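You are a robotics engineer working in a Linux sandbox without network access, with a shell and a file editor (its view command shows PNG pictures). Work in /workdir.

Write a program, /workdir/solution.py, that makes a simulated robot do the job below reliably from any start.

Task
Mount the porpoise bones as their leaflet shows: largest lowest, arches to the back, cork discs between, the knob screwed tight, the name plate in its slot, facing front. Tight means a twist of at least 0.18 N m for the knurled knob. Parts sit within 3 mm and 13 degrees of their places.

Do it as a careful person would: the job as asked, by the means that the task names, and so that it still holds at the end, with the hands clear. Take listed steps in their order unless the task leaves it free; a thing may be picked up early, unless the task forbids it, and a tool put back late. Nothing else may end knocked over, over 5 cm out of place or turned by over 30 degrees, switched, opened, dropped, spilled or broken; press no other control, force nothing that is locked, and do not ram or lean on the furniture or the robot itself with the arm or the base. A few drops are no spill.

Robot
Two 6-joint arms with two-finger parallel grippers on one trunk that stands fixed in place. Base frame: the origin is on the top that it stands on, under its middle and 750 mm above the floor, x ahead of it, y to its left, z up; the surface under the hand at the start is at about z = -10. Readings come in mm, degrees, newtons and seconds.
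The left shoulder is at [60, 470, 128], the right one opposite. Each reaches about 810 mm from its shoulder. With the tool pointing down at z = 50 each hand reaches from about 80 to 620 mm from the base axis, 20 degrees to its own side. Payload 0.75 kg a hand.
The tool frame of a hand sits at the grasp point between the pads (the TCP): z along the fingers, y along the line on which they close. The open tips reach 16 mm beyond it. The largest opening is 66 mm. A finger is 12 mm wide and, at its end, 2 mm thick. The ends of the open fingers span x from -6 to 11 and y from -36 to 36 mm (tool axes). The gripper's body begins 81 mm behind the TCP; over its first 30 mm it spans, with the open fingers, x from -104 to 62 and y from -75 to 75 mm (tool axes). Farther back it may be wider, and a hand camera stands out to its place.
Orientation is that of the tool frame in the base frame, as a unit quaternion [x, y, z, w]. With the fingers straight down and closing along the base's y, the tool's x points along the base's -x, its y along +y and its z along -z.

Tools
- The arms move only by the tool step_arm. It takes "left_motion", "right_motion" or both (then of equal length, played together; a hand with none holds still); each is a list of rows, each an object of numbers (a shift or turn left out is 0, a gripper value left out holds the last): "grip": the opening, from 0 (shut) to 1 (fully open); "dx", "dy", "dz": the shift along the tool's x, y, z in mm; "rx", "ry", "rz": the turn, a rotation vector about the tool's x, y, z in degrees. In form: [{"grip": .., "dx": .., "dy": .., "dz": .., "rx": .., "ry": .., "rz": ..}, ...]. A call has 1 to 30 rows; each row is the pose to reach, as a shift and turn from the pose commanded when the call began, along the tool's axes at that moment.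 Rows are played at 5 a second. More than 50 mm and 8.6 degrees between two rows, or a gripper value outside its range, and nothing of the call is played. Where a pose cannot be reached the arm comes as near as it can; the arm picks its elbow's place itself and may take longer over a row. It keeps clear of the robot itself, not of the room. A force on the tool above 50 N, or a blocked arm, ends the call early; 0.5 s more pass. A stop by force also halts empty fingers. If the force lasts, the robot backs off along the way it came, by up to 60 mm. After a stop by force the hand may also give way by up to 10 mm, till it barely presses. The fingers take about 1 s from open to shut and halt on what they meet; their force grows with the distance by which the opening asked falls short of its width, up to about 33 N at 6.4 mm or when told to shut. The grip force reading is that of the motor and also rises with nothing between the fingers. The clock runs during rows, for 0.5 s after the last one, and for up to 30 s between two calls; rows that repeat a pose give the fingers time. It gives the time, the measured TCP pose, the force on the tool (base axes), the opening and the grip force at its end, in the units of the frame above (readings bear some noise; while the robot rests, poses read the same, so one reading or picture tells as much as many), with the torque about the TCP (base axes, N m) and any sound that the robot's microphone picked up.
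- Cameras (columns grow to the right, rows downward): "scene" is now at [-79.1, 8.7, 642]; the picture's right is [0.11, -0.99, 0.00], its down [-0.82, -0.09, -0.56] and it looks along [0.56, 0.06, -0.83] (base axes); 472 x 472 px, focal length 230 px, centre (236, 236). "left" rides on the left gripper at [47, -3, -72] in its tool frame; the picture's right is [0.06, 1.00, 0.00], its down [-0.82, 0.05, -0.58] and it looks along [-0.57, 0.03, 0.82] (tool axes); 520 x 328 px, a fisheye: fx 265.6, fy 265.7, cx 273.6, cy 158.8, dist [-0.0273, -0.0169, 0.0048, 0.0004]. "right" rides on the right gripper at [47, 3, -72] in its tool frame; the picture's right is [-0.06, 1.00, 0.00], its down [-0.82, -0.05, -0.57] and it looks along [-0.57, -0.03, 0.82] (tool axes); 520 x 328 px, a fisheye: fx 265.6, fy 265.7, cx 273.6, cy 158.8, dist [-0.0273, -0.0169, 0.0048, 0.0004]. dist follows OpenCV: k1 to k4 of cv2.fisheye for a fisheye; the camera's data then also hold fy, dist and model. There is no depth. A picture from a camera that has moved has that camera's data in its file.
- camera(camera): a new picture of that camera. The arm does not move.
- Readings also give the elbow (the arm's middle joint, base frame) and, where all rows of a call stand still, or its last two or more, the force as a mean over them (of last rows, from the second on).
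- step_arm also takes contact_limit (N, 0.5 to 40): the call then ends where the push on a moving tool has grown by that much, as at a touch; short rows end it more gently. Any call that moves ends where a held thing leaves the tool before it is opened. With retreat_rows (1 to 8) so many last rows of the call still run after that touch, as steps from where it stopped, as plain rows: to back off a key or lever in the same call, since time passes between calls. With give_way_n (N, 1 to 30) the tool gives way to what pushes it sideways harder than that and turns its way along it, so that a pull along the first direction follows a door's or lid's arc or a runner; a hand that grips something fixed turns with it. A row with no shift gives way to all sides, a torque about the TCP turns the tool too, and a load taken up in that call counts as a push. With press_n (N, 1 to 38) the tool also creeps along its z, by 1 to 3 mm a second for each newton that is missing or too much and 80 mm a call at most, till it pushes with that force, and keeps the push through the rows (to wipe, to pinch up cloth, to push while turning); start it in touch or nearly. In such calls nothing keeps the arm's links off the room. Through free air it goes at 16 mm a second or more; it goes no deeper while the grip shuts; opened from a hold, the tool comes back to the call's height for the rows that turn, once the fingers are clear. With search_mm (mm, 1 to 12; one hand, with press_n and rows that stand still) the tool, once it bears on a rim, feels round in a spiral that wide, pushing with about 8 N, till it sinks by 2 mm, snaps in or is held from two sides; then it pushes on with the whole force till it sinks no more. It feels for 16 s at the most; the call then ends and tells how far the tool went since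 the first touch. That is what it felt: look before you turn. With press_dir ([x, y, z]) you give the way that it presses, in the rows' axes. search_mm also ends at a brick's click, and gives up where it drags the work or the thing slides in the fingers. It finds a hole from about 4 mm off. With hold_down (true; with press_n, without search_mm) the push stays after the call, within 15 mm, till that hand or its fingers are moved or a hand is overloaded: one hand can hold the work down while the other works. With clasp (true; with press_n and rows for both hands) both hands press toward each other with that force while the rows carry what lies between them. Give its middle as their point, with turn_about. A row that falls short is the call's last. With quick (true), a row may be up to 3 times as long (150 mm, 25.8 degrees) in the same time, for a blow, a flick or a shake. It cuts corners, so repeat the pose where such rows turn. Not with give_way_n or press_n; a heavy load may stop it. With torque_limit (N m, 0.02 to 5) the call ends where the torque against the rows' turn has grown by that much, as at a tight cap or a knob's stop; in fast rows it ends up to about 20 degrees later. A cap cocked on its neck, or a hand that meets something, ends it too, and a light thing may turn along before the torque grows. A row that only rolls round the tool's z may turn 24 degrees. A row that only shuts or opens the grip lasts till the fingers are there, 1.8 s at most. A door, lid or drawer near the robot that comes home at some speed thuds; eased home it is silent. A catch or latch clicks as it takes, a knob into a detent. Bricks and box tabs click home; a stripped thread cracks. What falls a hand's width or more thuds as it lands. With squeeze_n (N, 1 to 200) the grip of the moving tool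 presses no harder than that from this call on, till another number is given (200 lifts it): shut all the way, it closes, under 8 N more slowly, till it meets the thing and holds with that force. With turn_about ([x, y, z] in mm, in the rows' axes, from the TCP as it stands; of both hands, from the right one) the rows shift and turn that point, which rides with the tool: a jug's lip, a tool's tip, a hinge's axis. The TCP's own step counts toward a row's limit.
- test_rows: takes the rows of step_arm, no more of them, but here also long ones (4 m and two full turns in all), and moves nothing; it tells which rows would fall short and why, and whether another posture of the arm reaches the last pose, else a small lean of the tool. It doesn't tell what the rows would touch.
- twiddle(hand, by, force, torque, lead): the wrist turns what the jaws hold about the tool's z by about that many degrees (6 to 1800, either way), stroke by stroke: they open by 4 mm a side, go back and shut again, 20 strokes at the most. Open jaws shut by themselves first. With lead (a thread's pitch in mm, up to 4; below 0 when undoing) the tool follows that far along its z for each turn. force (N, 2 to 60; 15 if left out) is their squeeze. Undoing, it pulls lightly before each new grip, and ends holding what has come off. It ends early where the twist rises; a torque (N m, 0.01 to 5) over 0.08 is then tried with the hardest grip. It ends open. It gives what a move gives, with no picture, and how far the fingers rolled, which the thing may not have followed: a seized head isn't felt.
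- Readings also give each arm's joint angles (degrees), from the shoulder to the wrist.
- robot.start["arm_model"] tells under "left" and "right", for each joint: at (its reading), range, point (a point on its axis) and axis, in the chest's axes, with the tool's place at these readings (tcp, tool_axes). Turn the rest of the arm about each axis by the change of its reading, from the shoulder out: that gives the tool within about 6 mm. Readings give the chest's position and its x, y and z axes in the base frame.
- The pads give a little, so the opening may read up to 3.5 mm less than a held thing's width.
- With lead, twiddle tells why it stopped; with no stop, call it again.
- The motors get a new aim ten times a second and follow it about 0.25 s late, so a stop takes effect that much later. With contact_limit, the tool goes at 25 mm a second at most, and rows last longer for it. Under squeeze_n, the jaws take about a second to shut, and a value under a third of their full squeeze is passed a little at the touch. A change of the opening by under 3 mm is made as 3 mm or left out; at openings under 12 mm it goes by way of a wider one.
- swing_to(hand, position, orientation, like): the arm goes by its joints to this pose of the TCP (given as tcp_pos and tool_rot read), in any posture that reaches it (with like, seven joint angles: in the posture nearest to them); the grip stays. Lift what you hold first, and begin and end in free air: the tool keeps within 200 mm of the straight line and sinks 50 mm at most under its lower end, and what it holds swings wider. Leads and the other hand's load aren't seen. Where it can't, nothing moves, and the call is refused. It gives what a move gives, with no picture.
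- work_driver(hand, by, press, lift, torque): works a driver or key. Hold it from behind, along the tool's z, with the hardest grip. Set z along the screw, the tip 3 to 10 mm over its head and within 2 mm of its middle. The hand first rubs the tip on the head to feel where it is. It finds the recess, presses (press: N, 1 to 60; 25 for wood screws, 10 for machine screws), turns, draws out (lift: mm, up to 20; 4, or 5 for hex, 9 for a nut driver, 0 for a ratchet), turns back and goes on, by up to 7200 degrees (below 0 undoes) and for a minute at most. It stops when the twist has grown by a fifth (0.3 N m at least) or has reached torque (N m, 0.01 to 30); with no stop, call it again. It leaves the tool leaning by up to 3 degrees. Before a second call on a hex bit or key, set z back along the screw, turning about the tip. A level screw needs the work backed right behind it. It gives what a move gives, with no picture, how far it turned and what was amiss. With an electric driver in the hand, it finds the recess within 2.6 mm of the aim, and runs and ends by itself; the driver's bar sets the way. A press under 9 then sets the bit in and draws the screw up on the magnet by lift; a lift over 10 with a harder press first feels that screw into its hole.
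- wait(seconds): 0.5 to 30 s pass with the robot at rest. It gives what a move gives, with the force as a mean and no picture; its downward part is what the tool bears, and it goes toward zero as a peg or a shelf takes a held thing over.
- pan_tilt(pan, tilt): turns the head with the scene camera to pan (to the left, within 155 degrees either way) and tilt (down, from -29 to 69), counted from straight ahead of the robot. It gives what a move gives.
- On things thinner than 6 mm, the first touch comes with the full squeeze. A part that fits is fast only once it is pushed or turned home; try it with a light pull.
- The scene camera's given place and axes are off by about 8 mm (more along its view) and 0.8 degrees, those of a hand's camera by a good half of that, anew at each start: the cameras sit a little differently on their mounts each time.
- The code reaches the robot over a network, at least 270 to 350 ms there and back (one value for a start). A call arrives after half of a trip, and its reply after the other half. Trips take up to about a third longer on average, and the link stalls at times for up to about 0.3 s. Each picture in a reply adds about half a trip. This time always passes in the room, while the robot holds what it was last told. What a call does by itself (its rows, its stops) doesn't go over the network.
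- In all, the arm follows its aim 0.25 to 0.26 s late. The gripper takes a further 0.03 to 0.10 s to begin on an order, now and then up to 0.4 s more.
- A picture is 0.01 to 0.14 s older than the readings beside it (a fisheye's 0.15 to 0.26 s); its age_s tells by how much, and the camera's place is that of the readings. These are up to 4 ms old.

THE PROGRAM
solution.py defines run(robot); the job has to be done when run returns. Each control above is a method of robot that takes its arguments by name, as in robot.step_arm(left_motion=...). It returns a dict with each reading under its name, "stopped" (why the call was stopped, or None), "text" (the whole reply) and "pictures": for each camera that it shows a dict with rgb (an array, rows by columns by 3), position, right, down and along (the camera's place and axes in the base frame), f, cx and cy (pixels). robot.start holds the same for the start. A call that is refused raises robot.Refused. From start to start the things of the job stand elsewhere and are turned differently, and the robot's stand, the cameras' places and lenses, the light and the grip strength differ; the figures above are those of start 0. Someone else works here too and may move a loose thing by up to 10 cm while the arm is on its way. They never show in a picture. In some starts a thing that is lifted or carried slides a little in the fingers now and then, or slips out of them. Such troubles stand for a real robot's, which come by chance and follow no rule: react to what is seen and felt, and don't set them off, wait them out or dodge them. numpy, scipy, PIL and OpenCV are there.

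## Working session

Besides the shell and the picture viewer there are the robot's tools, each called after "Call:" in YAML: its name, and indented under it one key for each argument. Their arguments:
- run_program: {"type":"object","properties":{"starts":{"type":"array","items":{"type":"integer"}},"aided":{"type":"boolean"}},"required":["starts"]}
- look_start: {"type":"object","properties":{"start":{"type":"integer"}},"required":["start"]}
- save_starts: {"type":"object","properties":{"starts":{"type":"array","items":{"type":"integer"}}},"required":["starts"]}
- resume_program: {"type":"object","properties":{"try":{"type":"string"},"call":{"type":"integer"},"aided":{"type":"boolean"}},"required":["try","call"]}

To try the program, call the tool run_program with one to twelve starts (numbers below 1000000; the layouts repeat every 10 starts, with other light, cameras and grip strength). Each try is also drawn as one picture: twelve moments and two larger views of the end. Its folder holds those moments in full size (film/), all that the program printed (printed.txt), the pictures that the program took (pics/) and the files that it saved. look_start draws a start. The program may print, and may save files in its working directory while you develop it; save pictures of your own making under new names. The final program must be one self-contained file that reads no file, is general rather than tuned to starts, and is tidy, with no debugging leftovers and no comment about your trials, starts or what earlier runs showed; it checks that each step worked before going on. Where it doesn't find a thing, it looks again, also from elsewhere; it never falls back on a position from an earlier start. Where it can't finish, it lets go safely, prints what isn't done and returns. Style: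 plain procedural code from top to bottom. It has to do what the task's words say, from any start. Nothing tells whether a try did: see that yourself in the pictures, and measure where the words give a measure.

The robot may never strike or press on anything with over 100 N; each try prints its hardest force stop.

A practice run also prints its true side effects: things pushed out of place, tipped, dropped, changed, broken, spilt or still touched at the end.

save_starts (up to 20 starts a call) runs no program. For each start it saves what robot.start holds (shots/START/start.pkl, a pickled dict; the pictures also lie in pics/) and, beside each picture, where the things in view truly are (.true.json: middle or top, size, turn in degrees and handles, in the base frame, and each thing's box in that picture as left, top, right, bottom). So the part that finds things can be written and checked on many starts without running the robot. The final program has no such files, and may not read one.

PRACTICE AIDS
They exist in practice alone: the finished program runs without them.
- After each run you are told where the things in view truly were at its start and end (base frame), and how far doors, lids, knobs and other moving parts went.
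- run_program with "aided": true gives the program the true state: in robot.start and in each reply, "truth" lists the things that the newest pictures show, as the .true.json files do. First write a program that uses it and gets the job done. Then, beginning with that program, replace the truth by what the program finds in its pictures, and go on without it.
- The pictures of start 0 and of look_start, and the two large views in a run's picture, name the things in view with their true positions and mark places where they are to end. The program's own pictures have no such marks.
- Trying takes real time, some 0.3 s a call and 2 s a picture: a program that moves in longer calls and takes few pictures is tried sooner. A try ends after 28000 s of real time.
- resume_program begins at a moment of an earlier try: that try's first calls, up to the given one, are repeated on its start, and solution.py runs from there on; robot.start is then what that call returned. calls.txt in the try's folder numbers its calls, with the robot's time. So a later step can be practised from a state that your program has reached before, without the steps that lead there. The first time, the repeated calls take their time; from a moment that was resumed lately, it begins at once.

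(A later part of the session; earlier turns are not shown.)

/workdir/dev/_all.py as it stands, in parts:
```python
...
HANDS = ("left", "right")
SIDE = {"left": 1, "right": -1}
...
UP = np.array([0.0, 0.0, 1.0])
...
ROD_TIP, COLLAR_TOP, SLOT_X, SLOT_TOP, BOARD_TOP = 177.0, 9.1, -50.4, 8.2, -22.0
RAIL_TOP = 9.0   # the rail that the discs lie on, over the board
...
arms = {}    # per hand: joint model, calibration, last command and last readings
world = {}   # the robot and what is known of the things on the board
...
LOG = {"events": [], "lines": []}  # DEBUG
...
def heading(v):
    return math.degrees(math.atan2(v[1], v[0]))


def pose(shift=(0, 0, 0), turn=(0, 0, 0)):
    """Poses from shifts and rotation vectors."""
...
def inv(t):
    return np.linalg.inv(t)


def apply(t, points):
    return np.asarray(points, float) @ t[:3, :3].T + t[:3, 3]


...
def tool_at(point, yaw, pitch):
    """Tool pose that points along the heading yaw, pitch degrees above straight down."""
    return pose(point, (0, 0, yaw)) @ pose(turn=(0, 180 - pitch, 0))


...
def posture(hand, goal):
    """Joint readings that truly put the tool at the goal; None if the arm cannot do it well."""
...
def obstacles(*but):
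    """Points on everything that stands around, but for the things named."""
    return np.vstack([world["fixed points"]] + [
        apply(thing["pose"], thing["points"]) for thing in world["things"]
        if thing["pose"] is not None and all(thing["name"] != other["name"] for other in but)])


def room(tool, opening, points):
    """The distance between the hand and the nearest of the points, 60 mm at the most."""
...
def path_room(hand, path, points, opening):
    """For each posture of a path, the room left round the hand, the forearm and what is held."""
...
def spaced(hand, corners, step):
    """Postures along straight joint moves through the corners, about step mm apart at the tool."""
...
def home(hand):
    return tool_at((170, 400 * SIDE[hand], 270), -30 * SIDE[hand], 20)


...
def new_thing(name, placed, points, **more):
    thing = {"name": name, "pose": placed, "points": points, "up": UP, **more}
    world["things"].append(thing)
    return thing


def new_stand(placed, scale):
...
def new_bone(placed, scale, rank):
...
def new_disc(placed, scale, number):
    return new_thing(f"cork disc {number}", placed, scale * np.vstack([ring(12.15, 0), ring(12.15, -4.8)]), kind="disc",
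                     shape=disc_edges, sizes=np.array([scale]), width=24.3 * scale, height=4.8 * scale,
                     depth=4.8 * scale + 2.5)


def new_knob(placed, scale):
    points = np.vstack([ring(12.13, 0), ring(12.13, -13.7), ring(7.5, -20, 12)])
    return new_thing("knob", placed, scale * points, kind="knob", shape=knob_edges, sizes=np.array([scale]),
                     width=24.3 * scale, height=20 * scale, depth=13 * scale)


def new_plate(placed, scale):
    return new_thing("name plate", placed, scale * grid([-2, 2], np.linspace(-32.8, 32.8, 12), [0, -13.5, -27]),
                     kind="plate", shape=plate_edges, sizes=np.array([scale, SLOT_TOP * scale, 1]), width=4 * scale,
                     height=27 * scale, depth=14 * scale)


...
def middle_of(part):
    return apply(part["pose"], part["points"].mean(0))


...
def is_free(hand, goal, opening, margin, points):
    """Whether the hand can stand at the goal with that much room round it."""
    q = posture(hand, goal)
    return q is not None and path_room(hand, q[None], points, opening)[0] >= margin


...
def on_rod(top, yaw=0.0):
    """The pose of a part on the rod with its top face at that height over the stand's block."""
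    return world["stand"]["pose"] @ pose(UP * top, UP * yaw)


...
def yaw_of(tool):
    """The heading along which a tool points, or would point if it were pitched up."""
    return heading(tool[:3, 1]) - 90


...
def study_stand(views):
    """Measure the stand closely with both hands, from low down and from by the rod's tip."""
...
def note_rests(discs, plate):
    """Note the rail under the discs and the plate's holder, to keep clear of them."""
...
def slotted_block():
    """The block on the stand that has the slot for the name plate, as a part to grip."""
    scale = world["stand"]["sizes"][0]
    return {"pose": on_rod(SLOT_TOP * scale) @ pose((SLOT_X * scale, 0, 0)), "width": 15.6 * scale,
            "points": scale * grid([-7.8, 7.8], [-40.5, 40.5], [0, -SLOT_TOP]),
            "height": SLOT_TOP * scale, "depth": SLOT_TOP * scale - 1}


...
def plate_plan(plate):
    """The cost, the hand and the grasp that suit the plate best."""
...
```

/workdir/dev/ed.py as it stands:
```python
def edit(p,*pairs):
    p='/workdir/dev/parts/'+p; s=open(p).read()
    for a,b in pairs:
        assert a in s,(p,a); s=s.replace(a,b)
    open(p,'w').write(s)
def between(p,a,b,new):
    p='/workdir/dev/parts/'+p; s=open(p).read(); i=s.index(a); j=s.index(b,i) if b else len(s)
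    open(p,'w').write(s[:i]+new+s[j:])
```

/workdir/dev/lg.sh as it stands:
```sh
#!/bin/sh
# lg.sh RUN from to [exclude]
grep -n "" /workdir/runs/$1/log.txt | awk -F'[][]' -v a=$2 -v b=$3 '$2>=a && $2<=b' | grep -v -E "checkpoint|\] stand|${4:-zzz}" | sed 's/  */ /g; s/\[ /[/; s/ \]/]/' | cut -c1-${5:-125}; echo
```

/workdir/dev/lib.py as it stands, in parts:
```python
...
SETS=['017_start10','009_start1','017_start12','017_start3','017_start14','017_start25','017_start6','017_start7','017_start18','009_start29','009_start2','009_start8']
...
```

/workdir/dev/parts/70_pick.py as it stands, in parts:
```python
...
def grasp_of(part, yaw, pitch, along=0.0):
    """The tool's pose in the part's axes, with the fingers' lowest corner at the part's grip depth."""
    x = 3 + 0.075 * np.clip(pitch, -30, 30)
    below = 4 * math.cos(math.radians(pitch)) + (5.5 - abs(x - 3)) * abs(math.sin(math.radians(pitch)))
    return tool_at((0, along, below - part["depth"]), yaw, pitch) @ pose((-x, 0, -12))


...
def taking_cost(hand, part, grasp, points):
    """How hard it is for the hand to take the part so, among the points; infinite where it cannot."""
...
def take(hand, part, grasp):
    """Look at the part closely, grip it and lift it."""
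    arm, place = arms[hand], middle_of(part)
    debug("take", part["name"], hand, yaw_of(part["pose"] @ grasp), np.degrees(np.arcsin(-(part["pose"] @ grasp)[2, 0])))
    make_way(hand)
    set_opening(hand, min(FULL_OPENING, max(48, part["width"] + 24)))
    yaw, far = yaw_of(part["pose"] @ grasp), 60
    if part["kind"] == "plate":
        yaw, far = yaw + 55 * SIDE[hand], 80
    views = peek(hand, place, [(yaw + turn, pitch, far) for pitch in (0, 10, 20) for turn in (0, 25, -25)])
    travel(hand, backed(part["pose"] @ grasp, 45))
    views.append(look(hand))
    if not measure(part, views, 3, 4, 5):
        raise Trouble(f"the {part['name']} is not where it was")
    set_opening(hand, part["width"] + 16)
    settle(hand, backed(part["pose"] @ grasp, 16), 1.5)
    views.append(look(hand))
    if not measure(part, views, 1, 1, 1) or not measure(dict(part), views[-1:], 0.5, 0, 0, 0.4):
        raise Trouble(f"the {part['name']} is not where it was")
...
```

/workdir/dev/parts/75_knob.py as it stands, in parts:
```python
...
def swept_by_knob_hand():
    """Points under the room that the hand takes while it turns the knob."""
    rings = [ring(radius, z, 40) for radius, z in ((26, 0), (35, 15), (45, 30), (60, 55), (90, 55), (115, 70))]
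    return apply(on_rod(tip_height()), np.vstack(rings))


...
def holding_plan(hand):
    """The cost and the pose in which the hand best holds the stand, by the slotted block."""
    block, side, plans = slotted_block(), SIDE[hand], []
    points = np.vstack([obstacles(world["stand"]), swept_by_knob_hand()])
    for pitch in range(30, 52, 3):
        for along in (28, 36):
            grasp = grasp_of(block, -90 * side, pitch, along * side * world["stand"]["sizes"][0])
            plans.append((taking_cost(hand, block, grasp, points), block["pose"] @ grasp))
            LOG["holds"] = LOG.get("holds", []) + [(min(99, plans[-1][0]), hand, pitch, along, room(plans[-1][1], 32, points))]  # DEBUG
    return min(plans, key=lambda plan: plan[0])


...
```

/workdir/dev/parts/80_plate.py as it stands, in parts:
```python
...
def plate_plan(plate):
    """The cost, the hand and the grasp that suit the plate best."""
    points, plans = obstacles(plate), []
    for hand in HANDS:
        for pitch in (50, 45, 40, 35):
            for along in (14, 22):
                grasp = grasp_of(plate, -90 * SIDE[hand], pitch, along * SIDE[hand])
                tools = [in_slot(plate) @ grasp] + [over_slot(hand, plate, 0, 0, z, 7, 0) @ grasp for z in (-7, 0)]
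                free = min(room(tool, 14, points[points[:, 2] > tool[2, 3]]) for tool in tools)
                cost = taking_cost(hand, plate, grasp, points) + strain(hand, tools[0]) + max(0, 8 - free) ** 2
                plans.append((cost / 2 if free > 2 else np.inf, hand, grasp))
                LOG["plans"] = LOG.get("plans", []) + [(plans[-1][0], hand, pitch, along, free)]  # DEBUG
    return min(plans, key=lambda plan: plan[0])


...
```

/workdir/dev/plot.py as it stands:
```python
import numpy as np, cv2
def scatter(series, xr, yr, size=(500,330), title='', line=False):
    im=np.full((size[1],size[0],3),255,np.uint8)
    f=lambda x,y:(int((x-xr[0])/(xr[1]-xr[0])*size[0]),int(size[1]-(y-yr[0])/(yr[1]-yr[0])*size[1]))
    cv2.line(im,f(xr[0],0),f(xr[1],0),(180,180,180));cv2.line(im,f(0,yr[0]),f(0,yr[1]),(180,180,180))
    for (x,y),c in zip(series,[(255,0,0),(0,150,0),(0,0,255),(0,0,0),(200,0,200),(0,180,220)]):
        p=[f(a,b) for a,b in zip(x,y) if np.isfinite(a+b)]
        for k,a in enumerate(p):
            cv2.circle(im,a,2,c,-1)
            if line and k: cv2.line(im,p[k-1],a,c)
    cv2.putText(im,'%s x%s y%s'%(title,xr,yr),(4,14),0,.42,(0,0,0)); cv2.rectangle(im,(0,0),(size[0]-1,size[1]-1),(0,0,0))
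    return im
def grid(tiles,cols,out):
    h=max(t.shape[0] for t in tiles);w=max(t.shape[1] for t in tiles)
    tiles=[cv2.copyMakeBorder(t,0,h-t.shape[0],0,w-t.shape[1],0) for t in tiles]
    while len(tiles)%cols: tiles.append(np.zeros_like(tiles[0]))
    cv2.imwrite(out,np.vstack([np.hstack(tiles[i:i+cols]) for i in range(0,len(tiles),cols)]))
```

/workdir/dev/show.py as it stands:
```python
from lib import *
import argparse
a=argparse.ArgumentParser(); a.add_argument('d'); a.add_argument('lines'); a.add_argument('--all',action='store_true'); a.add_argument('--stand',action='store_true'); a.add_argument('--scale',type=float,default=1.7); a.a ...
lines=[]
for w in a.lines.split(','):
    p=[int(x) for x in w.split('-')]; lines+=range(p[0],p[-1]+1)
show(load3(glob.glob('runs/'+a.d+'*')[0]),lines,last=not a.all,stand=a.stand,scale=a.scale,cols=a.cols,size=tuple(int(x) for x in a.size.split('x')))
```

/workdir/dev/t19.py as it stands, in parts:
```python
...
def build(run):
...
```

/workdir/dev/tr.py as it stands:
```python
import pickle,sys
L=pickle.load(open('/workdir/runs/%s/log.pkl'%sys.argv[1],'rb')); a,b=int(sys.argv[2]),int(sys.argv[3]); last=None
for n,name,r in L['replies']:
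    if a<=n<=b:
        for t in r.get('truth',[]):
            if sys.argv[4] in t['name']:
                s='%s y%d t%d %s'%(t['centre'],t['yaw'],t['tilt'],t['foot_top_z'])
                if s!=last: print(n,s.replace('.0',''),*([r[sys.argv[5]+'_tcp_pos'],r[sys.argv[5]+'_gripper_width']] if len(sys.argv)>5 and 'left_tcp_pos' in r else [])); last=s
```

```bash
cd /workdir && cat dev/parts/50_see.py | sed -n 1,61p; cat > dev/dry.py <<'E'
"""Dry run of the whole flow on made-up layouts, with a perfect kinematic robot."""
from t19 import *
import lib,collections
build(SETS[7]); S0=world['stand']['pose']; LEAF=apply(inv(S0),[t for t in world['things'] if t['name']=='leaflet'][0]['points'])
NOM=[(57,-199,3),(58,199,-5),(-62,199,5),(-62,-199,-4),(-39,-106,7),(-4,106,-5)]
def layout(seed):
    rng=np.random.default_rng(seed); s=rng.uniform(.92,1.12)
    S=pose((rng.uniform(245,405),rng.uniform(-110,70),rng.uniform(20,35)),UP*rng.uniform(-8,8))
    world['things']=[];world['mounted']=[]; world['stand']=new_stand(S,s); world['floor']=S[2,3]+BOARD_TOP*s
    new_thing('leaflet',S@pose((-128+142+(s-1)*170+rng.uniform(-10,10),-12,0)),LEAF)
    at=lambda p,x,y,yaw,z=0:S@pose((x*s,y*s,BOARD_TOP*s+p['height']+z*s),UP*yaw)
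    B=[new_bone(None,s,k) for k in range(6)]; D=[new_disc(None,s,k+1) for k in range(5)]; knob,plate=new_knob(None,s),new_plate(None,s)
    for d,y in zip(D,rng.permutation([-121,-73,-24,25,73])): d['pose']=at(d,-132,y,0,RAIL_TOP)
    plate['pose']=at(plate,-135,179,0); plate['read']=False; note_rests(D,plate)
    for b,n in zip(B+[knob],NOM+[(-131,-199,0)]): b['pose']=at(b,*n)
    for b,n,far in zip(B+[knob],NOM+[(-131,-199,0)],[100]*4+[140]*2+[30]):
        old=b['pose']
        for _ in range(3):
            b['pose']=at(b,n[0]+rng.uniform(-far,far),n[1]+rng.uniform(-far,far),rng.uniform(-180,180)); X=obstacles(b)
            P=apply(b['pose'],b['points']); l=apply(inv(S),P)
            if cKDTree(X[X[:,2]<70][:,:2]).query(P[:,:2])[0].min()>11 and 85<b['pose'][0,3]<490 and np.hypot(*b['pose'][:2,3])<600 and abs(b['pose'][1,3])<400 and not((l[:,0]>130)&(abs(l[:,1])<215)).any(): break
        else: b['pose']=old
    for h in HANDS: arms[h].update(offset=rng.normal(0,[.7,.3,.3,1.3,1.3,2]),held=None,width=66,shut=False,twist=.25); arms[h]['q']=arms[h]['aim']=posture(h,home(h))
    return B[:1]+[p for pair in zip(D,B[1:]) for p in pair]+[knob,plate]
notes=[]; cur={}
def follow(hand,corners,step,**k):
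    arm=arms[hand]
    if step==32:
        path=spaced(hand,[arm['q']]+list(corners),14); r=path_room(hand,path,obstacles(),arm['width'])
        if r[1:].min()<2.5: notes.append('%s:tight%.0f/%.0f/%.0f@%s'%(cur['p']['name'][-6:],r[0],r[1:].min(),r[-1],sys._getframe(2).f_code.co_name))
    arm['q']=arm['aim']=corners[-1]
def set_opening(hand,width,squeeze=8):
    w=(slotted_block() if sys._getframe(1).f_code.co_name=='hold_stand' else sys._getframe(1).f_locals.get('part',cur['p']))['width']-1
    arms[hand].update(width=min(66,width) or w,shut=width==0); return arms[hand]['width']
real_peek=peek
def peek(*a):
    v=real_peek(*a)
    if not v: notes.append('%s:nopeek@%s'%(cur['p']['name'][-6:],sys._getframe(1).f_code.co_name))
    return v
def noted(f,tag):
    def g(*a):
        r=f(*a); notes.append('%s:%s%s'%(a[0]['name'][-6:],tag,'' if r in(True,None) else '-no')); return r
    return g
lib.follow,lib.set_opening,lib.peek=follow,set_opening,peek
lib.look=lambda hand:{'hand':hand}; lib.bear=lib.rest_here=lib.measure_held=lib.search=lib.checkpoint=lambda *a,**k:None
lib.measure=lib.measure_stand=lambda *a:True; lib.lettering=lambda *a:1; lib.truly=lambda *a:''
lib.fit=lambda shape,placed,sizes,*a,**k:(placed,sizes,.9)
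lib.restage=noted(restage,'restage'); lib.drag_clear=noted(drag_clear,'DRAG')
LOG['replies']=[(0,0,collections.defaultdict(int))]
def dry(seed):
    order=layout(seed); notes.clear(); S=world['stand']['pose']; LOG['events'].clear(); LOG['lines'].clear(); cur['p']=world['stand']|{'width':0}
    study_stand([])
    if hasattr(lib,'make_room'): lib.make_room(order)
    for k,p in enumerate(order):
        cur['p']=p; P=inv(S)@p['pose']
        try: {"knob": mount_knob, "plate": mount_plate}.get(p["kind"], mount_on_rod)(p)
        except Trouble as t:
            import traceback
            notes.append('FAIL %s(%d,%d,%d): %s@%s'%(p['name'],*P[:2,3],heading(P[:3,0]),str(t)[:34],[f.name for f in traceback.extract_tb(t.__traceback__)][2:4]))
            for h in HANDS: arms[h].update(held=None,width=66); arms[h]['q']=posture(h,home(h))
            if k<12: world['stand']['sizes'][1]+=p['height']; p['pose']=on_rod(world['stand']['sizes'][1]); world['mounted'].append(p)
    return '%d (%d,%d,%d) %.2f '%(seed,*S[:2,3],heading(S[:3,0]),p['sizes'][0])+' '.join(notes)
if __name__=='__main__':
    for seed in range(int(sys.argv[1]),int(sys.argv[2])): print(dry(seed),flush=True)
E
(OMP_NUM_THREADS=1 timeout 560 python dev/dry.py 0 25 > /tmp/a1 2>&1 & OMP_NUM_THREADS=1 timeout 560 python dev/dry.py 25 50 > /tmp/a2 2>&1; wait); cat /tmp/a1 /tmp/a2 | cut -c1-260
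```

```text
# ---------------------------------------------------------------- pictures

# Corners of a finger's tip and of its root in the tool frame, with the hand shut.
FINGER_PIECES = np.array([
    [[8.7, 0, 16.4], [8.7, 2, 16.4], [-2.2, 0, 16.4], [-20, 3, -45], [-24, 4, -81], [25.5, 20, -45]],
    [[25.5, 32, -45], [25.5, 2, -45], [25.5, 2, -70], [25.5, 36, -70], [-24, 4, -81], [-20, 36, -45]]])


def told_camera(picture):
    return frame(picture["position"], [picture["right"], picture["down"], picture["along"]])


def look(hand):
    """A picture of the hand's camera, with the joint readings and the opening at that moment."""
    arm = arms[hand]
    picture = world["robot"].camera(camera=hand)["pictures"][hand]
    q = solve(hand, told_camera(picture) @ inv(arm["told mount"]), arm["q"])
    return {"hand": hand, "q": q, "width": arm["width"], "rgb": np.ascontiguousarray(picture["rgb"]),
            "focus": np.array([picture["f"], picture["fy"]]), "centre": np.array([picture["cx"], picture["cy"]]),
            "lens": np.append(picture["dist"][::-1], 1)}


def camera_of(view):
    return tool_pose(view["hand"], view["q"]) @ arms[view["hand"]]["mount"]


def pixels(view, points):
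    """Where points, given in the camera's axes, lie in the picture."""
    radius = np.hypot(points[..., :1], points[..., 1:2]) + 1e-9
    angle = np.minimum(np.arctan2(radius, points[..., 2:]), 1.45)
    return points[..., :2] / radius * angle * np.polyval(view["lens"], angle ** 2) * view["focus"] + view["centre"]


def rays(view, uv):
    """Directions of pixels in the camera's axes."""
    xy = (uv - view["centre"]) / view["focus"]
    angle = radius = np.linalg.norm(xy, axis=-1, keepdims=True) + 1e-9
    for _ in range(8):
        angle = radius / np.polyval(view["lens"], angle ** 2)
    return np.concatenate([xy / radius * np.sin(angle), np.cos(angle)], -1)


def sample(image, uv, blend=cv2.INTER_LINEAR):
    return cv2.remap(image, uv.astype(np.float32), None, blend)


def clear_part(view):
    """Mask of the pixels that show the room, not the fingers or the lens's rim."""
    if "clear" not in view:
        mask = np.zeros(view["rgb"].shape[:2], np.uint8)
        cv2.circle(mask, tuple(int(v) for v in view["centre"]), 268, 1, -1)
        share = np.linspace(0, 1, 8)[:, None, None, None]
        for corners in FINGER_PIECES + [0, view["width"] / 2, 0]:
            points = (corners * share + corners[:, None] * (1 - share)).reshape(-1, 3)
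            for side in (1, -1):
                uv = pixels(view, apply(inv(arms[view["hand"]]["mount"]), points * [1, side, 1]))
                cv2.fillConvexPoly(mask, cv2.convexHull(uv.round().astype(np.int32)), 0)
        view["clear"] = mask
    return view["clear"]

0 (288,-102,5) 1.05 bone 2:restage
1 (397,-84,-3) 1.02 bone 2:restage bone 2:nopeek@take
2 (292,36,1) 0.97 
3 (282,34,-6) 0.94 
4 (326,65,1) 1.11  plate:nopeek@take
5 (374,-17,-7) 1.08 bone 2:restage
6 (299,-43,7) 1.03 
7 (388,29,-3) 1.05 bone 6:nopeek@take bone 6:restage  plate:nopeek@take
8 (402,-52,5) 0.99 
9 (290,-1,3) 1.09  plate:nopeek@take
10 (278,39,0) 1.11  plate:nopeek@take
11 (324,-1,-5) 0.95 
12 (396,-75,-2) 0.97 bone 2:nopeek@take
13 (381,35,-6) 1.09 bone 3:restage bone 4:restage  plate:nopeek@take
14 (302,16,2) 1.09 bone 4:restage
15 (375,-48,1) 1.06 bone 3:restage
16 (313,-93,1) 1.03 disc 3:nopeek@take
17 (270,-9,-4) 1.09 
18 (359,-59,7) 1.00 bone 2:restage
19 (393,-60,-3) 1.00 
20 (318,-88,-1) 0.98 
21 (341,17,2) 1.08 
22 (276,-94,0) 0.99 
23 (347,-86,2) 1.06 bone 3:restage disc 5:nopeek@take
24 (309,-6,1) 0.99 
25 (245,-71,-7) 0.95 
26 (282,-97,5) 1.02 bone 2:nopeek@take disc 3:nopeek@take
27 (295,-88,6) 1.06 disc 2:nopeek@take bone 3:restage
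28 (386,27,-7) 1.09 bone 1:restage bone 5:restage  plate:nopeek@take
29 (326,-16,-5) 0.93 
30 (313,-93,4) 0.97 disc 2:nopeek@take
31 (255,11,2) 1.10  plate:nopeek@take
32 (336,-42,2) 0.95 
33 (335,53,1) 1.01  plate:nopeek@take
34 (384,-66,0) 0.92 
35 (318,58,-6) 0.99 
36 (308,50,2) 0.96 bone 4:restage bone 5:restage  plate:nopeek@take
37 (350,-97,-2) 1.06 bone 2:nopeek@take disc 3:nopeek@take
38 (284,19,6) 1.02  plate:nopeek@take
39 (331,-85,1) 1.02 disc 3:nopeek@take
40 (355,59,3) 1.07 bone 1:restage  plate:nopeek@take
41 (367,-87,5) 1.11 bone 6:restage
42 (315,44,-6) 1.07  plate:nopeek@take
43 (252,-106,1) 1.05 disc 4:nopeek@take  plate:restage
44 (286,-36,-5) 0.94 
45 (329,27,0) 1.03  plate:nopeek@take
46 (257,-60,6) 1.10  plate:restage
47 (365,-26,7) 1.07 
48 (340,-17,2) 1.00 
49 (339,-39,2) 0.99 
```

```bash
cd /workdir && cat > /tmp/e.py <<'E'
import sys; sys.path.insert(0,'dev')
from ed import *
edit('70_pick.py',('''    yaw, far = yaw_of(part["pose"] @ grasp), 60
    if part["kind"] == "plate":
        yaw, far = yaw + 55 * SIDE[hand], 80
    views = peek(hand, place, [(yaw + turn, pitch, far) for pitch in (0, 10, 20) for turn in (0, 25, -25)])
''','''    yaw = yaw_of(part["pose"] @ grasp)
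    sides, far = ((55, -55, 115, -115), 80) if part["kind"] == "plate" else ((0, 70, -70), 60)
    views = peek(hand, place, [(yaw + SIDE[hand] * side + turn, pitch, far + more) for more in (0, 40) for side in sides
                               for pitch in (0, 10, 20, 30, -10) for turn in (0, 25, -25)])
'''))
edit('75_knob.py',('''    points = np.vstack([obstacles(world["stand"]), swept_by_knob_hand()])
    for pitch in range(30, 52, 3):
        for along in (28, 36):
            grasp = grasp_of(block, -90 * side, pitch, along * side * world["stand"]["sizes"][0])
            plans.append((taking_cost(hand, block, grasp, points), block["pose"] @ grasp))
''','''    points, swept = obstacles(world["stand"]), swept_by_knob_hand()
    for pitch in range(30, 52, 3):
        for along in (28, 36):
            grasp = grasp_of(block, -90 * side, pitch, along * side * world["stand"]["sizes"][0])
            free = room(block["pose"] @ grasp, block["width"] + 16, swept)
            cost = taking_cost(hand, block, grasp, points) + max(0, 10 - free) ** 2 / 3 if free > 1.5 else np.inf
            plans.append((cost, block["pose"] @ grasp))
'''))
edit('80_plate.py',('for pitch in (50, 45, 40, 35):','for pitch in range(50, 20, -5):'),
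('''                plans.append((cost / 2 if free > 2''','''                plans.append((cost / 2 + max(0, 35 - pitch) if free > 2'''))
E
python dev/t19.py 0 1 2 3 4 5 6 7 8 9 | sed 's/.* \([lr][0-9]* (.*\)/\1/' | cut -c1-200; python /tmp/e.py; echo; python dev/t19.py 0 1 2 3 4 5 6 7 8 9 | sed 's/.* \([lr][0-9]* (.*\)/\1/' | cut -c1-200; python dev/t32.py | grep -v "^3\|^4" | cut -c1-190
```

```text
l3 ('left', 5, 90) r4 40 22 5.9 [('left', [6.0, 45.0, 36.0, 11.0]), ('right', [4.0, 45.0, 36.0, 11.0])] [] 4
r0 ('right', 0, 90) r6 40 22 6.4 [('left', [6.0, 45.0, 36.0, 11.0]), ('right', [17.0, 45.0, 36.0, 11.0])] [] 4
r2 ('right', 15, 70) r4 50 22 7.8 [('left', [3.0, 48.0, 28.0, 8.0]), ('right', [3.0, 48.0, 28.0, 8.0])] [] 6
r0 ('right', 0, 90) r9 40 22 4.9 [('left', [6.0, 48.0, 28.0, 8.0]), ('right', [19.0, 48.0, 36.0, 10.0])] [] 4
r0 ('right', 5, 90) l3 40 22 7.8 [('left', [2.0, 42.0, 36.0, 12.0]), ('right', [3.0, 42.0, 36.0, 12.0])] [] 4
r0 ('left', 15, 80) Rinf[329. 142.]>l7 40 22 7.1 [('left', [99]), ('right', [4.0, 45.0, 36.0, 12.0])] [] 6
r0 ('right', 0, 90) l3 40 22 8.3 [('left', [1.0, 39.0, 36.0, 9.0]), ('right', [3.0, 39.0, 36.0, 9.0])] [] 4
r0 ('right', 0, 90) r8 40 22 5.3 [('left', [10.0, 48.0, 28.0, 8.0]), ('right', [99])] [] 5
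r0 ('right', 0, 90) l3 40 22 9.3 [('left', [1.0, 36.0, 36.0, 7.0]), ('right', [2.0, 36.0, 36.0, 7.0])] [] 6
r0 ('right', 10, 90) r2 40 22 8.9 [('left', [2.0, 36.0, 36.0, 7.0]), ('right', [2.0, 36.0, 36.0, 7.0])] [] 4

l3 ('left', 5, 90) r4 40 22 5.9 [('left', [4.0, 39.0, 36.0, 7.0]), ('right', [2.0, 39.0, 36.0, 7.0])] [] 5
r0 ('right', 0, 90) r6 40 22 6.4 [('left', [3.0, 39.0, 36.0, 7.0]), ('right', [5.0, 39.0, 36.0, 7.0])] [] 5
r2 ('right', 15, 70) r4 50 22 7.8 [('left', [2.0, 42.0, 36.0, 9.0]), ('right', [2.0, 42.0, 36.0, 9.0])] [] 6
r0 ('right', 0, 90) r9 40 22 4.9 [('left', [4.0, 42.0, 36.0, 8.0]), ('right', [4.0, 42.0, 36.0, 8.0])] [] 4
r0 ('right', 5, 90) l3 40 22 7.8 [('left', [1.0, 36.0, 36.0, 5.0]), ('right', [2.0, 36.0, 36.0, 5.0])] [] 4
r0 ('right', 0, 90) Rinf[329. 142.]>l7 40 22 7.1 [('left', [6.0, 36.0, 36.0, 5.0]), ('right', [3.0, 36.0, 36.0, 5.0])] [] 6
r0 ('right', 0, 90) l3 40 22 8.3 [('left', [1.0, 36.0, 36.0, 6.0]), ('right', [2.0, 36.0, 36.0, 6.0])] [] 4
r0 ('right', 0, 90) r8 40 22 5.3 [('left', [5.0, 42.0, 36.0, 9.0]), ('right', [5.0, 42.0, 36.0, 9.0])] [] 5
r0 ('right', 0, 90) l3 40 22 9.3 [('left', [1.0, 36.0, 36.0, 7.0]), ('right', [2.0, 36.0, 36.0, 7.0])] [] 6
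r0 ('right', 10, 90) r2 40 22 8.9 [('left', [2.0, 36.0, 36.0, 7.0]), ('right', [2.0, 36.0, 36.0, 7.0])] [] 4
scale 0.94 0
240 r0/90   H  5,  5 K 17,  0 Pinf | r0/90   H  6,  6 K 11,  0 Pinf | r0/90   H  7,  7 K  6,  0 Pinf | r0/90   H  8,  7 K  1,  0 Pinf | l5/90   H  8,  7 K  0,  0 P 13
260 r0/90   H  4,  4 K 19,  0 P 15 | r0/90   H  5,  5 K 13,  0 P 13 | r0/90   H  6,  5 K  7,  0 P 12 | r0/90   H  6,  6 K  1,  0 P 12 | l5/90   H  6,  6 K  0,  0 P 11
290 r0/90   H  3,  4 K 21,  0 P 13 | r0/90   H  4,  4 K 15,  0 P 12 | r0/90   H  5,  4 K  9,  0 P 11 | r5/90   H  5,  4 K  4,  0 P 11 | l5/90   H  5,  4 K  1,  1 P 10
scale 1.0 6
240 r0/90   H  4,  3 K 18,  0 Pinf | r0/90   H  6,  3 K 13,  0 Pinf | r0/90   H  7,  4 K  7,  0 Pinf | l10/90  H 15,  4 K  1,  0 Pinf | l5/90   H 16,  3 K  0,  0 Pinf
260 r0/90   H  3,  3 K 20,  0 P  9 | r0/90   H  5,  3 K 13,  0 Pinf | r0/90   H  6,  3 K  8,  0 Pinf | r0/90   H  7,  3 K  3,  0 Pinf | l5/90   H  7,  3 K  0,  0 P 11
290 r0/90   H  3,  3 Kinf,  0 P  7 | r0/90   H  4,  3 K 15,  0 P  6 | r0/90   H  5,  3 K 11,  0 P  5 | r5/90   H  5,  2 K  6,  0 P  5 | l10/90  H  6,  2 K  1,  1 P  4
scale 1.12 0
240 r0/90   H  2,  3 K 22,  0 Pinf | r0/90   H  3,  4 K 13,  0 Pinf | r0/90   H  3,  4 K  9,  0 Pinf | r5/90   H  4,  4 K  4,  0 Pinf | l5/90   H  4,  4 K  1,  1 P 14
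260 r0/90   H  1,  3 Kinf,  0 Pinf | r0/90   H  2,  3 K 15,  0 Pinf | r0/90   H  3,  3 K 11,  0 Pinf | r5/90   H  3,  3 K  6,  0 P 14 | l10/90  H  4,  3 K  1,  1 P  4
290 r0/90   H  1,  2 Kinf,  0 P  6 | r0/90   H  2,  2 K 17,  0 P  5 | r0/90   H  2,  2 K 13,  0 P  4 | r5/90   H  2,  2 K  9,  1 P  4 | l10/80  H  3,  2 K  3,  3 P  3
```

```bash
cd /workdir && cat > /tmp/e.py <<'E'
import sys; sys.path.insert(0,'dev')
from ed import *
edit('75_knob.py',('''    points, swept = obstacles(world["stand"]), swept_by_knob_hand()
''','''    points = obstacles(world["stand"])
    later_points = np.vstack([points, swept_by_knob_hand()])
'''),('block["width"] + 16, swept)','block["width"] + 16, later_points)'),('max(0, 10 - free) ** 2 / 3','max(0, 11 - free) ** 2 / 3'))
edit('80_plate.py',('for pitch in range(50, 20, -5):','for pitch in (50, 45, 40, 35):'),
('''                plans.append((cost / 2 + max(0, 35 - pitch) if free > 2''','''                plans.append((cost / 2 if free > 2'''))
E
python /tmp/e.py; python dev/t19.py 0 1 2 3 4 5 6 7 8 9 | sed 's/.* \([lr][0-9]* (.*\)/\1/' | cut -c1-200;  time (OMP_NUM_THREADS=1 timeout 480 python dev/dry.py 0 100 > /tmp/a1 2>&1 & OMP_NUM_THREADS=1 timeout 480 python dev/dry.py 100 200 > /tmp/a2 2>&1; wait); cat /tmp/a1 /tmp/a2 | wc -l;  cat /tmp/a1 /tmp/a2 | grep "FAIL\|DRAG\|nopeek\|tight\|-no" | cut -c1-260
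```

```text
l3 ('left', 5, 90) r4 40 22 5.9 [('left', [5.0, 42.0, 36.0, 10.0]), ('right', [3.0, 42.0, 36.0, 10.0])] [] 4
r0 ('right', 0, 90) r6 40 22 6.4 [('left', [4.0, 42.0, 36.0, 10.0]), ('right', [6.0, 42.0, 36.0, 10.0])] [] 4
r2 ('right', 15, 70) r4 50 22 7.8 [('left', [3.0, 45.0, 36.0, 10.0]), ('right', [3.0, 45.0, 36.0, 10.0])] [] 6
r0 ('right', 0, 90) r9 40 22 4.9 [('left', [5.0, 45.0, 36.0, 10.0]), ('right', [6.0, 42.0, 36.0, 8.0])] [] 4
r0 ('right', 5, 90) l3 40 22 7.8 [('left', [2.0, 42.0, 36.0, 12.0]), ('right', [3.0, 42.0, 36.0, 12.0])] [] 4
r0 ('left', 15, 80) Rinf[329. 142.]>l7 40 22 7.1 [('left', [20.0, 36.0, 36.0, 5.0]), ('right', [4.0, 42.0, 36.0, 11.0])] [] 5
r0 ('right', 0, 90) l3 40 22 8.3 [('left', [2.0, 42.0, 36.0, 12.0]), ('right', [3.0, 42.0, 36.0, 12.0])] [] 4
r0 ('right', 0, 90) r8 40 22 5.3 [('left', [7.0, 45.0, 36.0, 10.0]), ('right', [7.0, 42.0, 36.0, 9.0])] [] 4
r0 ('right', 0, 90) l3 40 22 9.3 [('left', [1.0, 39.0, 36.0, 11.0]), ('right', [3.0, 39.0, 36.0, 11.0])] [] 5
r0 ('right', 10, 90) r2 40 22 8.9 [('left', [3.0, 39.0, 36.0, 10.0]), ('right', [2.0, 39.0, 36.0, 10.0])] [] 4
79
4 (326,65,1) 1.11  plate:nopeek@take
real	8m0.009s
user	15m52.181s
sys	0m2.515s
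```

```bash
cd /workdir && (OMP_NUM_THREADS=1 nohup python dev/dry.py 200 400 > /tmp/b1 2>&1 &) ; sleep 3; cat > dev/t37.py <<'E'
from dry import *
order=layout(4); p=order[-1]; cur['p']=p
for q in order[:-1]: world['stand']['sizes'][1]+=q['height']; q['pose']=on_rod(world['stand']['sizes'][1])
c,h,g=plate_plan(p); print(c,h,p['pose'][:3,3],yaw_of(p['pose']@g),sorted(LOG['plans'])[:4])
pts=obstacles()
for pitch in (-10,0,10,20,30,40):
    print(pitch,[y for y in range(-180,180,15) if is_free(h,tool_at(middle_of(p),y,pitch)@pose((20,0,-80)),48,12,pts)])
E
python dev/t37.py; cat dev/parts/55_fit.py
```

```text
2.373955176399055 right [171.27 259.59  26.76] -268.28230668807953 [(np.float64(2.373955176399055), 'right', 40, 22, 9.270105291151943), (np.float64(2.3966572481928607), 'right', 45, 22, 10.134460922164788), (np.float64(3.8573510590494946), 'right', 45, 14, 6.41136876408865), (np.float64(4.080378959284547), 'right', 50, 14, 9.292937168287102)]
-10 []
0 []
10 []
20 []
30 [75, 90]
40 [75, 90, 105]

# ---------------------------------------------------------------- fitting outlines to pictures

PALE = np.array([0.0, 0.35, 0.65])    # colour weights that make bone stand out,
WARM = np.array([1.0, -0.2, -0.8])    # brass, cork and wood,
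LIGHT = np.array([0.5, 0.5, 0.0])     # and any face against a dark hole


def curve(points, contrast, seen=True, bulge=0.0):
    """Edge pieces along a line of points. The side that contrast favours lies to the left as
    seen from the camera; a rounded edge shows bulge mm to the right of its line."""
    count = len(points) - 1
    return np.column_stack([points[:-1], points[1:], np.broadcast_to(contrast, (count, 3)),
                            np.broadcast_to(seen, count), np.broadcast_to(bulge, count)])


def line(a, b, count, contrast, seen=True, bulge=0.0):
    return curve(np.linspace(a, b, count + 1), contrast, seen, bulge)


def colours(view):
    if "smooth" not in view:
        view["smooth"] = cv2.GaussianBlur(view["rgb"], (0, 0), 0.7)
    return view["smooth"]


def edge_places(shape, placed, sizes, view, camera):
    """The shape's edge pieces, with their middles, left normals and lengths in the picture."""
    t = inv(camera) @ placed
    edges = shape(sizes, inv(t)[:3, 3])
    ends = apply(t, edges[:, :6].reshape(-1, 2, 3))
    middle = ends.mean(1)
    across = np.cross(middle, ends[:, 1] - ends[:, 0])
    across *= edges[:, 10:] / (np.linalg.norm(across, axis=1, keepdims=True) + 1e-9)
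    uv = pixels(view, ends + across[:, None])
    along = uv[:, 1] - uv[:, 0]
    length = np.linalg.norm(along, axis=1) + 1e-9
    return edges, uv.mean(1), along[:, ::-1] * [1, -1] / length[:, None], length


def edge_strength(view, edges, middle, left, length, offsets, any_edge):
    """How plainly each piece's edge shows at each offset along its normal, from 0 to 1."""
    steps = np.arange(offsets[0] - 1, offsets[-1] + 1.1, 0.5)
    uv = middle[:, None] + left[:, None] * steps[:, None]
    aside = (left[:, ::-1] * [1, -1] * np.clip(length / 3, 0.6, 3)[:, None])[:, None]
    rgb = sum(sample(colours(view), uv + k * aside).astype(float) for k in (-1, 0, 1)) / 3
    change = rgb[:, 4:] - rgb[:, :-4]
    rise = np.maximum(np.einsum("nkc,nc->nk", change, edges[:, 6:9]),
                      any_edge * np.linalg.norm(change, axis=2))
    clear = sample(clear_part(view), uv, cv2.INTER_NEAREST)
    return rise / (rise + 14) * np.minimum(clear[:, 4:], clear[:, :-4])


def best_shift(jac, strength, offsets, spread):
    """Search the unknowns at random, in ever narrower rounds, for where most edges show."""
    rng, rows = np.random.default_rng(0), np.arange(len(jac))
    mean, root = np.zeros(len(spread)), np.diag(spread)
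    for blur in (5, 4, 3, 2, 1.5):
        soft = ndimage.gaussian_filter1d(strength, blur, axis=1, mode="constant")
        tries = mean + rng.standard_normal((1200, len(spread))) @ root.T
        columns = np.clip(np.round(2 * (tries @ jac.T - offsets[0])), 0, len(offsets) - 1).astype(int)
        score = soft[rows, columns].mean(1) - 0.002 * ((tries / spread) ** 2).sum(1)
        elite = tries[np.argsort(-score)[:30]]
        mean = elite[:6].mean(0)
        root = np.linalg.cholesky(np.atleast_2d(np.cov(elite.T)) + np.diag((0.03 * spread) ** 2))
    return mean


def fit(shape, placed, sizes, spread, views, cameras=None, search=8, any_edge=0.0):
    """Fit a shape's pose and sizes to the pictures, starting from a guess with the given spread
    (shifts, turns, sizes); any_edge is the worth of edges whose colours are not as expected.
    Returns the pose, the sizes and the share of edges found."""
    cameras = [camera_of(view) for view in views] if cameras is None else cameras
    spread = np.pad(np.array(spread, float), (0, 6 + len(sizes) - len(spread)))
    free = np.flatnonzero(spread)
    slack = np.concatenate([spread[free], np.full(2 * len(views), 0.5 if len(views) > 1 else 0.01)])
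    x, share = np.zeros(len(slack)), 0.0

    def state(values):
        full = np.zeros(len(spread))
        full[free] = values[:len(free)]
        return placed @ pose(full[:3], full[3:6]), sizes + full[6:]

    for turn, width in enumerate((search, min(search, 5), 3, 2, 2)):
        offsets, parts = np.arange(-width, width + 0.1, 0.5), []
        for k, (view, camera) in enumerate(zip(views, cameras)):
            edges, middle, left, length = edge_places(shape, *state(x), view, camera)
            own = slice(len(free) + 2 * k, len(free) + 2 * k + 2)
            jac = np.zeros((len(edges), len(x)))
            for n, nudge in enumerate(np.eye(len(x))[:len(free)] * 0.01):
                jac[:, n] = ((edge_places(shape, *state(x + nudge), view, camera)[1] - middle) * left).sum(1) / 0.01
            jac[:, own], middle = left, middle + x[own]
            near = middle[:, None] + left[:, None] * [[-1.5], [1.5]]
            keep = (edges[:, 9] > 0) & (length > 0.5) & sample(clear_part(view), near, cv2.INTER_NEAREST).all(1)
            if keep.any():
                strength = edge_strength(view, edges[keep], middle[keep], left[keep], length[keep], offsets, any_edge)
                parts.append((jac[keep], strength, edges[keep, 9] * np.minimum(length[keep] / 4, 1)))
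        if sum(len(part[0]) for part in parts) < 12:
            return placed, sizes, 0.0
        jac, strength, worth = (np.concatenate(column) for column in zip(*parts))
        if turn == 0:
            x[:len(free)] = best_shift(jac[:, :len(free)], strength * worth[:, None], offsets, spread[free])
            continue
        rows = np.arange(len(jac))
        peak = (strength * np.exp(-0.5 * (offsets / width) ** 2))[:, 1:-1].argmax(1) + 1
        before, top, after = (strength[rows, peak + k] for k in (-1, 0, 1))
        miss = offsets[peak] + np.clip(0.25 * (after - before) / np.maximum(2 * top - before - after, 1e-3), -0.5, 0.5)
        step = np.zeros(len(x))
        for scale in (width / 2, width / 3, width / 3):
            weight = 4 * worth * top ** 2 / (1 + ((miss - jac @ step) / scale) ** 2) ** 2
            step = np.linalg.solve((jac.T * weight) @ jac + np.diag(slack ** -2.0),
                                   jac.T @ (weight * miss) - x / slack ** 2)
        x += step
        share = np.average((np.abs(miss - jac @ step) < 1) & (top > 0.3), weights=worth)
    return *state(x), share
```

```bash
cd /workdir && cat dev/t30.py | head -20; python dev/t30.py runs/018_* runs/019_* runs/025_* 2>&1 | cut -c1-220; cat dev/parts/57_shapes.py | sed -n 1,120p | grep -n "def \|\"\"\"" 
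```

```text
import pickle,glob,re,numpy as np,sys
for d in sys.argv[1:]:
    T=open(d+'/log.txt').read().split('\n')
    for i,l in enumerate(T):
        if 'TROUBLE' in l and ('left the tool' in l or 'between the fingers' in l) and 'TROUBLE' not in ''.join(T[i-3:i]):
            j=max(k for k in range(i) if 'before closing' in T[k]); k=max(k for k in range(i) if '] take' in T[k])
            n0,n=[int(x[1:x.index(']')]) for x in (T[j],l)]
            L=pickle.load(open(d+'/log.pkl','rb')); h='left' if ' left' in T[k] else 'right'
            print(d[-11:],T[k][5:30],[(a-n0,round(r[h+'_tcp_pos'][2]),r[h+'_gripper_width']) for a,_,r in L['replies'] if n0<a<=n and 't' in r and h+'_tcp_pos' in r])
018_start30  take bone 4 right 45.00  [(1, 26, 29.4), (3, 59, 29.4), (5, 173, 15.6), (6, 174, 0.0)]
018_start30  take name plate left -90 [(1, 26, 2.8), (2, 61, 2.8), (4, 92, 2.8), (6, 71, 2.8), (8, 69, 2.8), (9, 70, 2.8), (10, 67, 2.8), (11, 65, 2.8), (12, 60, 2.8), (13, 58, 2.8), (14, 52, 2.8)]
018_start37  take name plate left -90 [(1, 35, 2.8), (2, 72, 0.0), (3, 71, 0.0)]
018_start39  take cork disc 5 left -9 [(1, 19, 25.8), (3, 54, 0.0), (4, 53, 0.0)]
018_start39  take knob right 60.00 10 [(1, 20, 26.4), (3, 54, 26.4), (5, 176, 6.6), (6, 176, 0.0)]
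019_start45  take bone 1 right -213.8 [(1, 30, 39.6), (3, 64, 37.4)]
019_start46  take bone 2 left 45.41 4 [(1, 41, 38.5), (3, 77, 26.1), (4, 77, 11.1)]
019_start47  take name plate right 89 [(1, 34, 2.9), (2, 71, 0.0), (3, 72, 0.0)]
025_start55  take bone 4 right -98.81 [(1, 27, 30.5), (3, 63, 22.0), (4, 63, 3.9), (5, 63, 0.0)]
025_start55  take knob right 60.01 0. [(1, 18, 24.5), (3, 53, 18.7), (4, 53, 0.0), (5, 53, 0.0)]
025_start59  take bone 1 right 55.30  [(1, 30, 42.5), (3, 62, 42.5), (5, 275, 31.0), (6, 275, 15.8), (7, 275, 0.0)]
025_start59  take bone 1 right 53.83  [(1, 31, 42.5), (3, 64, 42.5), (5, 171, 14.6), (6, 171, 0.0), (7, 171, 0.0)]
5:def rim(radius, z, eye, contrast, low, high, round_off=0.0, count=36, worth=1.0):
6:    """A level circle; seen where the wall through it faces the eye by between low and high."""
15:def moved(edges, t):
19:def tube(points, radius, contrast, seen=True):
20:    """Both sides of a round bar."""
25:def oblong(x0, x1, y0, y1, z, counts, contrast, seen=(1, 1, 1, 1), inset=0.12):
26:    """A level rectangle without its corners: front, right, back and left side."""
32:def bone_sizes(scale, rank):
33:    """Body radius, height, half span of the wings and length of the spine; rank 0 is the largest."""
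37:def bone_edges(sizes, eye):
63:def disc_edges(sizes, eye):
70:def knob_edges(sizes, eye):
82:def holder_edges(middle, foot, scale, eye, contrast, worth=1.0):
83:    """The outline of a slotted block that holds the name plate."""
90:def plate_edges(sizes, eye):
91:    """The second size is how much of the plate's foot a holder hides, the third the worth of that holder's edges."""
103:def stand_edges(sizes, eye):
104:    """The origin is on the rod's axis, level with the top of the wooden block.
105:    The second size is the height up to which parts hide the rod."""
```

```bash
cd /workdir && dev/lg.sh 025_start58 170 275 | cut -c1-130 | head -50; python dev/tr.py 025_start58 195 215 "second largest" | awk 'NR%3==0' | cut -c1-100
```

```text
57:[170] down 30 [-0.3 0.4 -8.]
58:[173] wiggled [-1. 0.2 -7.8]
59:[176] wiggled [-1.1 0. -1.6]
60:[177] down 42 [-0.6 0.6 -0.2]
61:[178] down 60 [-0.8 0.2 -0.6]
62:[179] down 85 [-0.9 0.1 -0.3]
63:[180] down 115 [-1. -0.1 -1.4]
64:[181] down 147 [-0.6 0.1 -0.2]
66:[186] seat [0.1 -0.2 0.5 0. 0. 0.] 0.88
68:[186] plan bone 2 2.97 right [0]
69:[186] take bone 2 right 35.06 35.00
70:[190] measure bone 2 1 [0. -0.6 -0.7 0. 0. 0.5] 0.85
71:[197] measure bone 2 2 [-0.1 -0.2 0.3 -0. 0. 0.1] 0.83
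72:[197] measure bone 2 1 [0. -0.1 0.1 0. 0. 0.] 0.79
73:[204] before closing [1.3 0.7 -0.1 -0. 0. -0.2]
74:[206] held bone 2 [1.1 0.5 2.3 -0.3 0.2 -0.2] 0.81 0.77
75:[208] held bone 2 [0.1 0.2 0.1 0. -0.1 -0.2] 0.79 0.79
76:[210] held bone 2 [0.1 0. -0. -0. -0.1 -0.] 0.76 0.76
79:[210] TROUBLE the stand is not where it was
82:[239] find bone 2 0.93 [412.2 103.4 30.2] -4.68 [0. 0. 1.] 0.00
83:[245] measure bone 2 3 [-0. 0.4 0.4 0. 0. 0.1] 0.86
84:[245] measure bone 2 3 [0. 0. -0. 0. -0. 0.] 0.87
86:[245] plan bone 2 0.42 right [0]
87:[245] take bone 2 right 40.43 30.00
88:[251] measure bone 2 2 [0.2 -0.6 -1.6 0. -0. 0.3] 0.88
89:[255] measure bone 2 3 [-0.3 -0.4 0.7 0. -0. 0.] 0.85
90:[255] measure bone 2 1 [0. -0.2 0.4 0. 0. 0.] 0.82
91:[263] before closing [1.7 0.1 1.9 0.1 0.2 -0.]
92:[265] held bone 2 [4. 0.6 2.2 -1.3 -0.4 -0.9] 0.14 0.79
93:[267] held bone 2 [0. 0. 0. 0. -0. -0.] 0.74 0.76
94:[269] held bone 2 [-0. 0. 0. -0.1 0.1 -0.] 0.81 0.76
96:[272] down 6 [-0.6 0.7 0.5]
97:[273] down 12 [-0.4 0.8 1.]
98:[274] down 17 [0.2 0.1 0.4]
99:[275] down 21 [0.2 -0.3 0.1]

207 [448, 112, 51] y-100 t0 [38, 64]
210 [369, -101, 255] y-95 t0 [242, 268]
214 [436, 97, 17] y-95 t1 [3, 31]
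```

```bash
cd /workdir && sed -n 77,81p runs/025_start58/log.txt | cut -c1-100; python dev/show.py 025_start58 76,77,91,94 --cols 2 2>&1 | tail -2; python - <<'E'
import re,glob,numpy as np
A=[]
for d in sorted(glob.glob('runs/025*')):
    T=open(d+'/log.txt').read().split('\n')
    for a,b in zip(T,T[1:]):
        if '] held' in a and '] stand' in b: A.append((float(b.split()[-1]),d[-2:],' '.join(a.split()[2:5]).split('[')[0]))
print(len(A),sorted(A)[:14])
B=[]
for d in sorted(glob.glob('runs/025*')):
    T=open(d+'/log.txt').read().split('\n')
    for a,b in zip(T,T[1:]):
        if 'before closing' in a:
            v=np.array(a[a.rindex('[')+1:-1].split(),float); B.append((round(np.linalg.norm(v[:3]),1),d[-2:],b[5:60]))
for b in sorted(B)[::-1][:6]: print(b)
E
```

```text
[210] stand [0. 0. 0. 0. 0. 0.] 0.00
[210] stand [0. 0. 0. 0. 0. 0.] 0.00
[210] TROUBLE the stand is not where it was
[210] checkpoint trouble
[224] stand [-0.  0. -0.  0. -0. -0.] 0.73
133 [(0.0, '58', 'bone 2 '), (0.21, '53', 'bone 6 '), (0.23, '55', 'bone 6 '), (0.34, '57', 'bone 6 '), (0.36, '53', 'bone 5 '), (0.41, '55', 'cork disc 5'), (0.42, '58', 'bone 3 '), (0.42, '58', 'name plate '), (0.43, '53', 'cork disc 4'), (0.44, '50', 'name plate '), (0.46, '51', 'cork disc 5'), (0.46, '58', 'cork disc 5'), (0.47, '53', 'name plate '), (0.47, '58', 'bone 2 ')]
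(np.float64(5.6), '50', ' held knob [-0.7 -0.7 -1.  -4.1 -3.8  1.5] 0.76 1.00')
(np.float64(2.6), '58', ' held bone 2 [ 4.   0.6  2.2 -1.3 -0.4 -0.9] 0.14 0.79')
(np.float64(1.6), '58', ' held cork disc 2 [ 0.7  1.   0.4  0.  -0.3 -0. ] 0.84 ')
(np.float64(1.6), '56', ' held bone 6 [ 2.   0.1  1.3 -0.  -0.1  0.2] 0.72 0.75')
(np.float64(1.5), '58', ' held bone 2 [ 1.1  0.5  2.3 -0.3  0.2 -0.2] 0.81 0.77')
(np.float64(1.5), '50', ' held bone 5 [-3.4 -0.1 -1.4  0.6 -1.1  0.3] 0.32 0.89')
```

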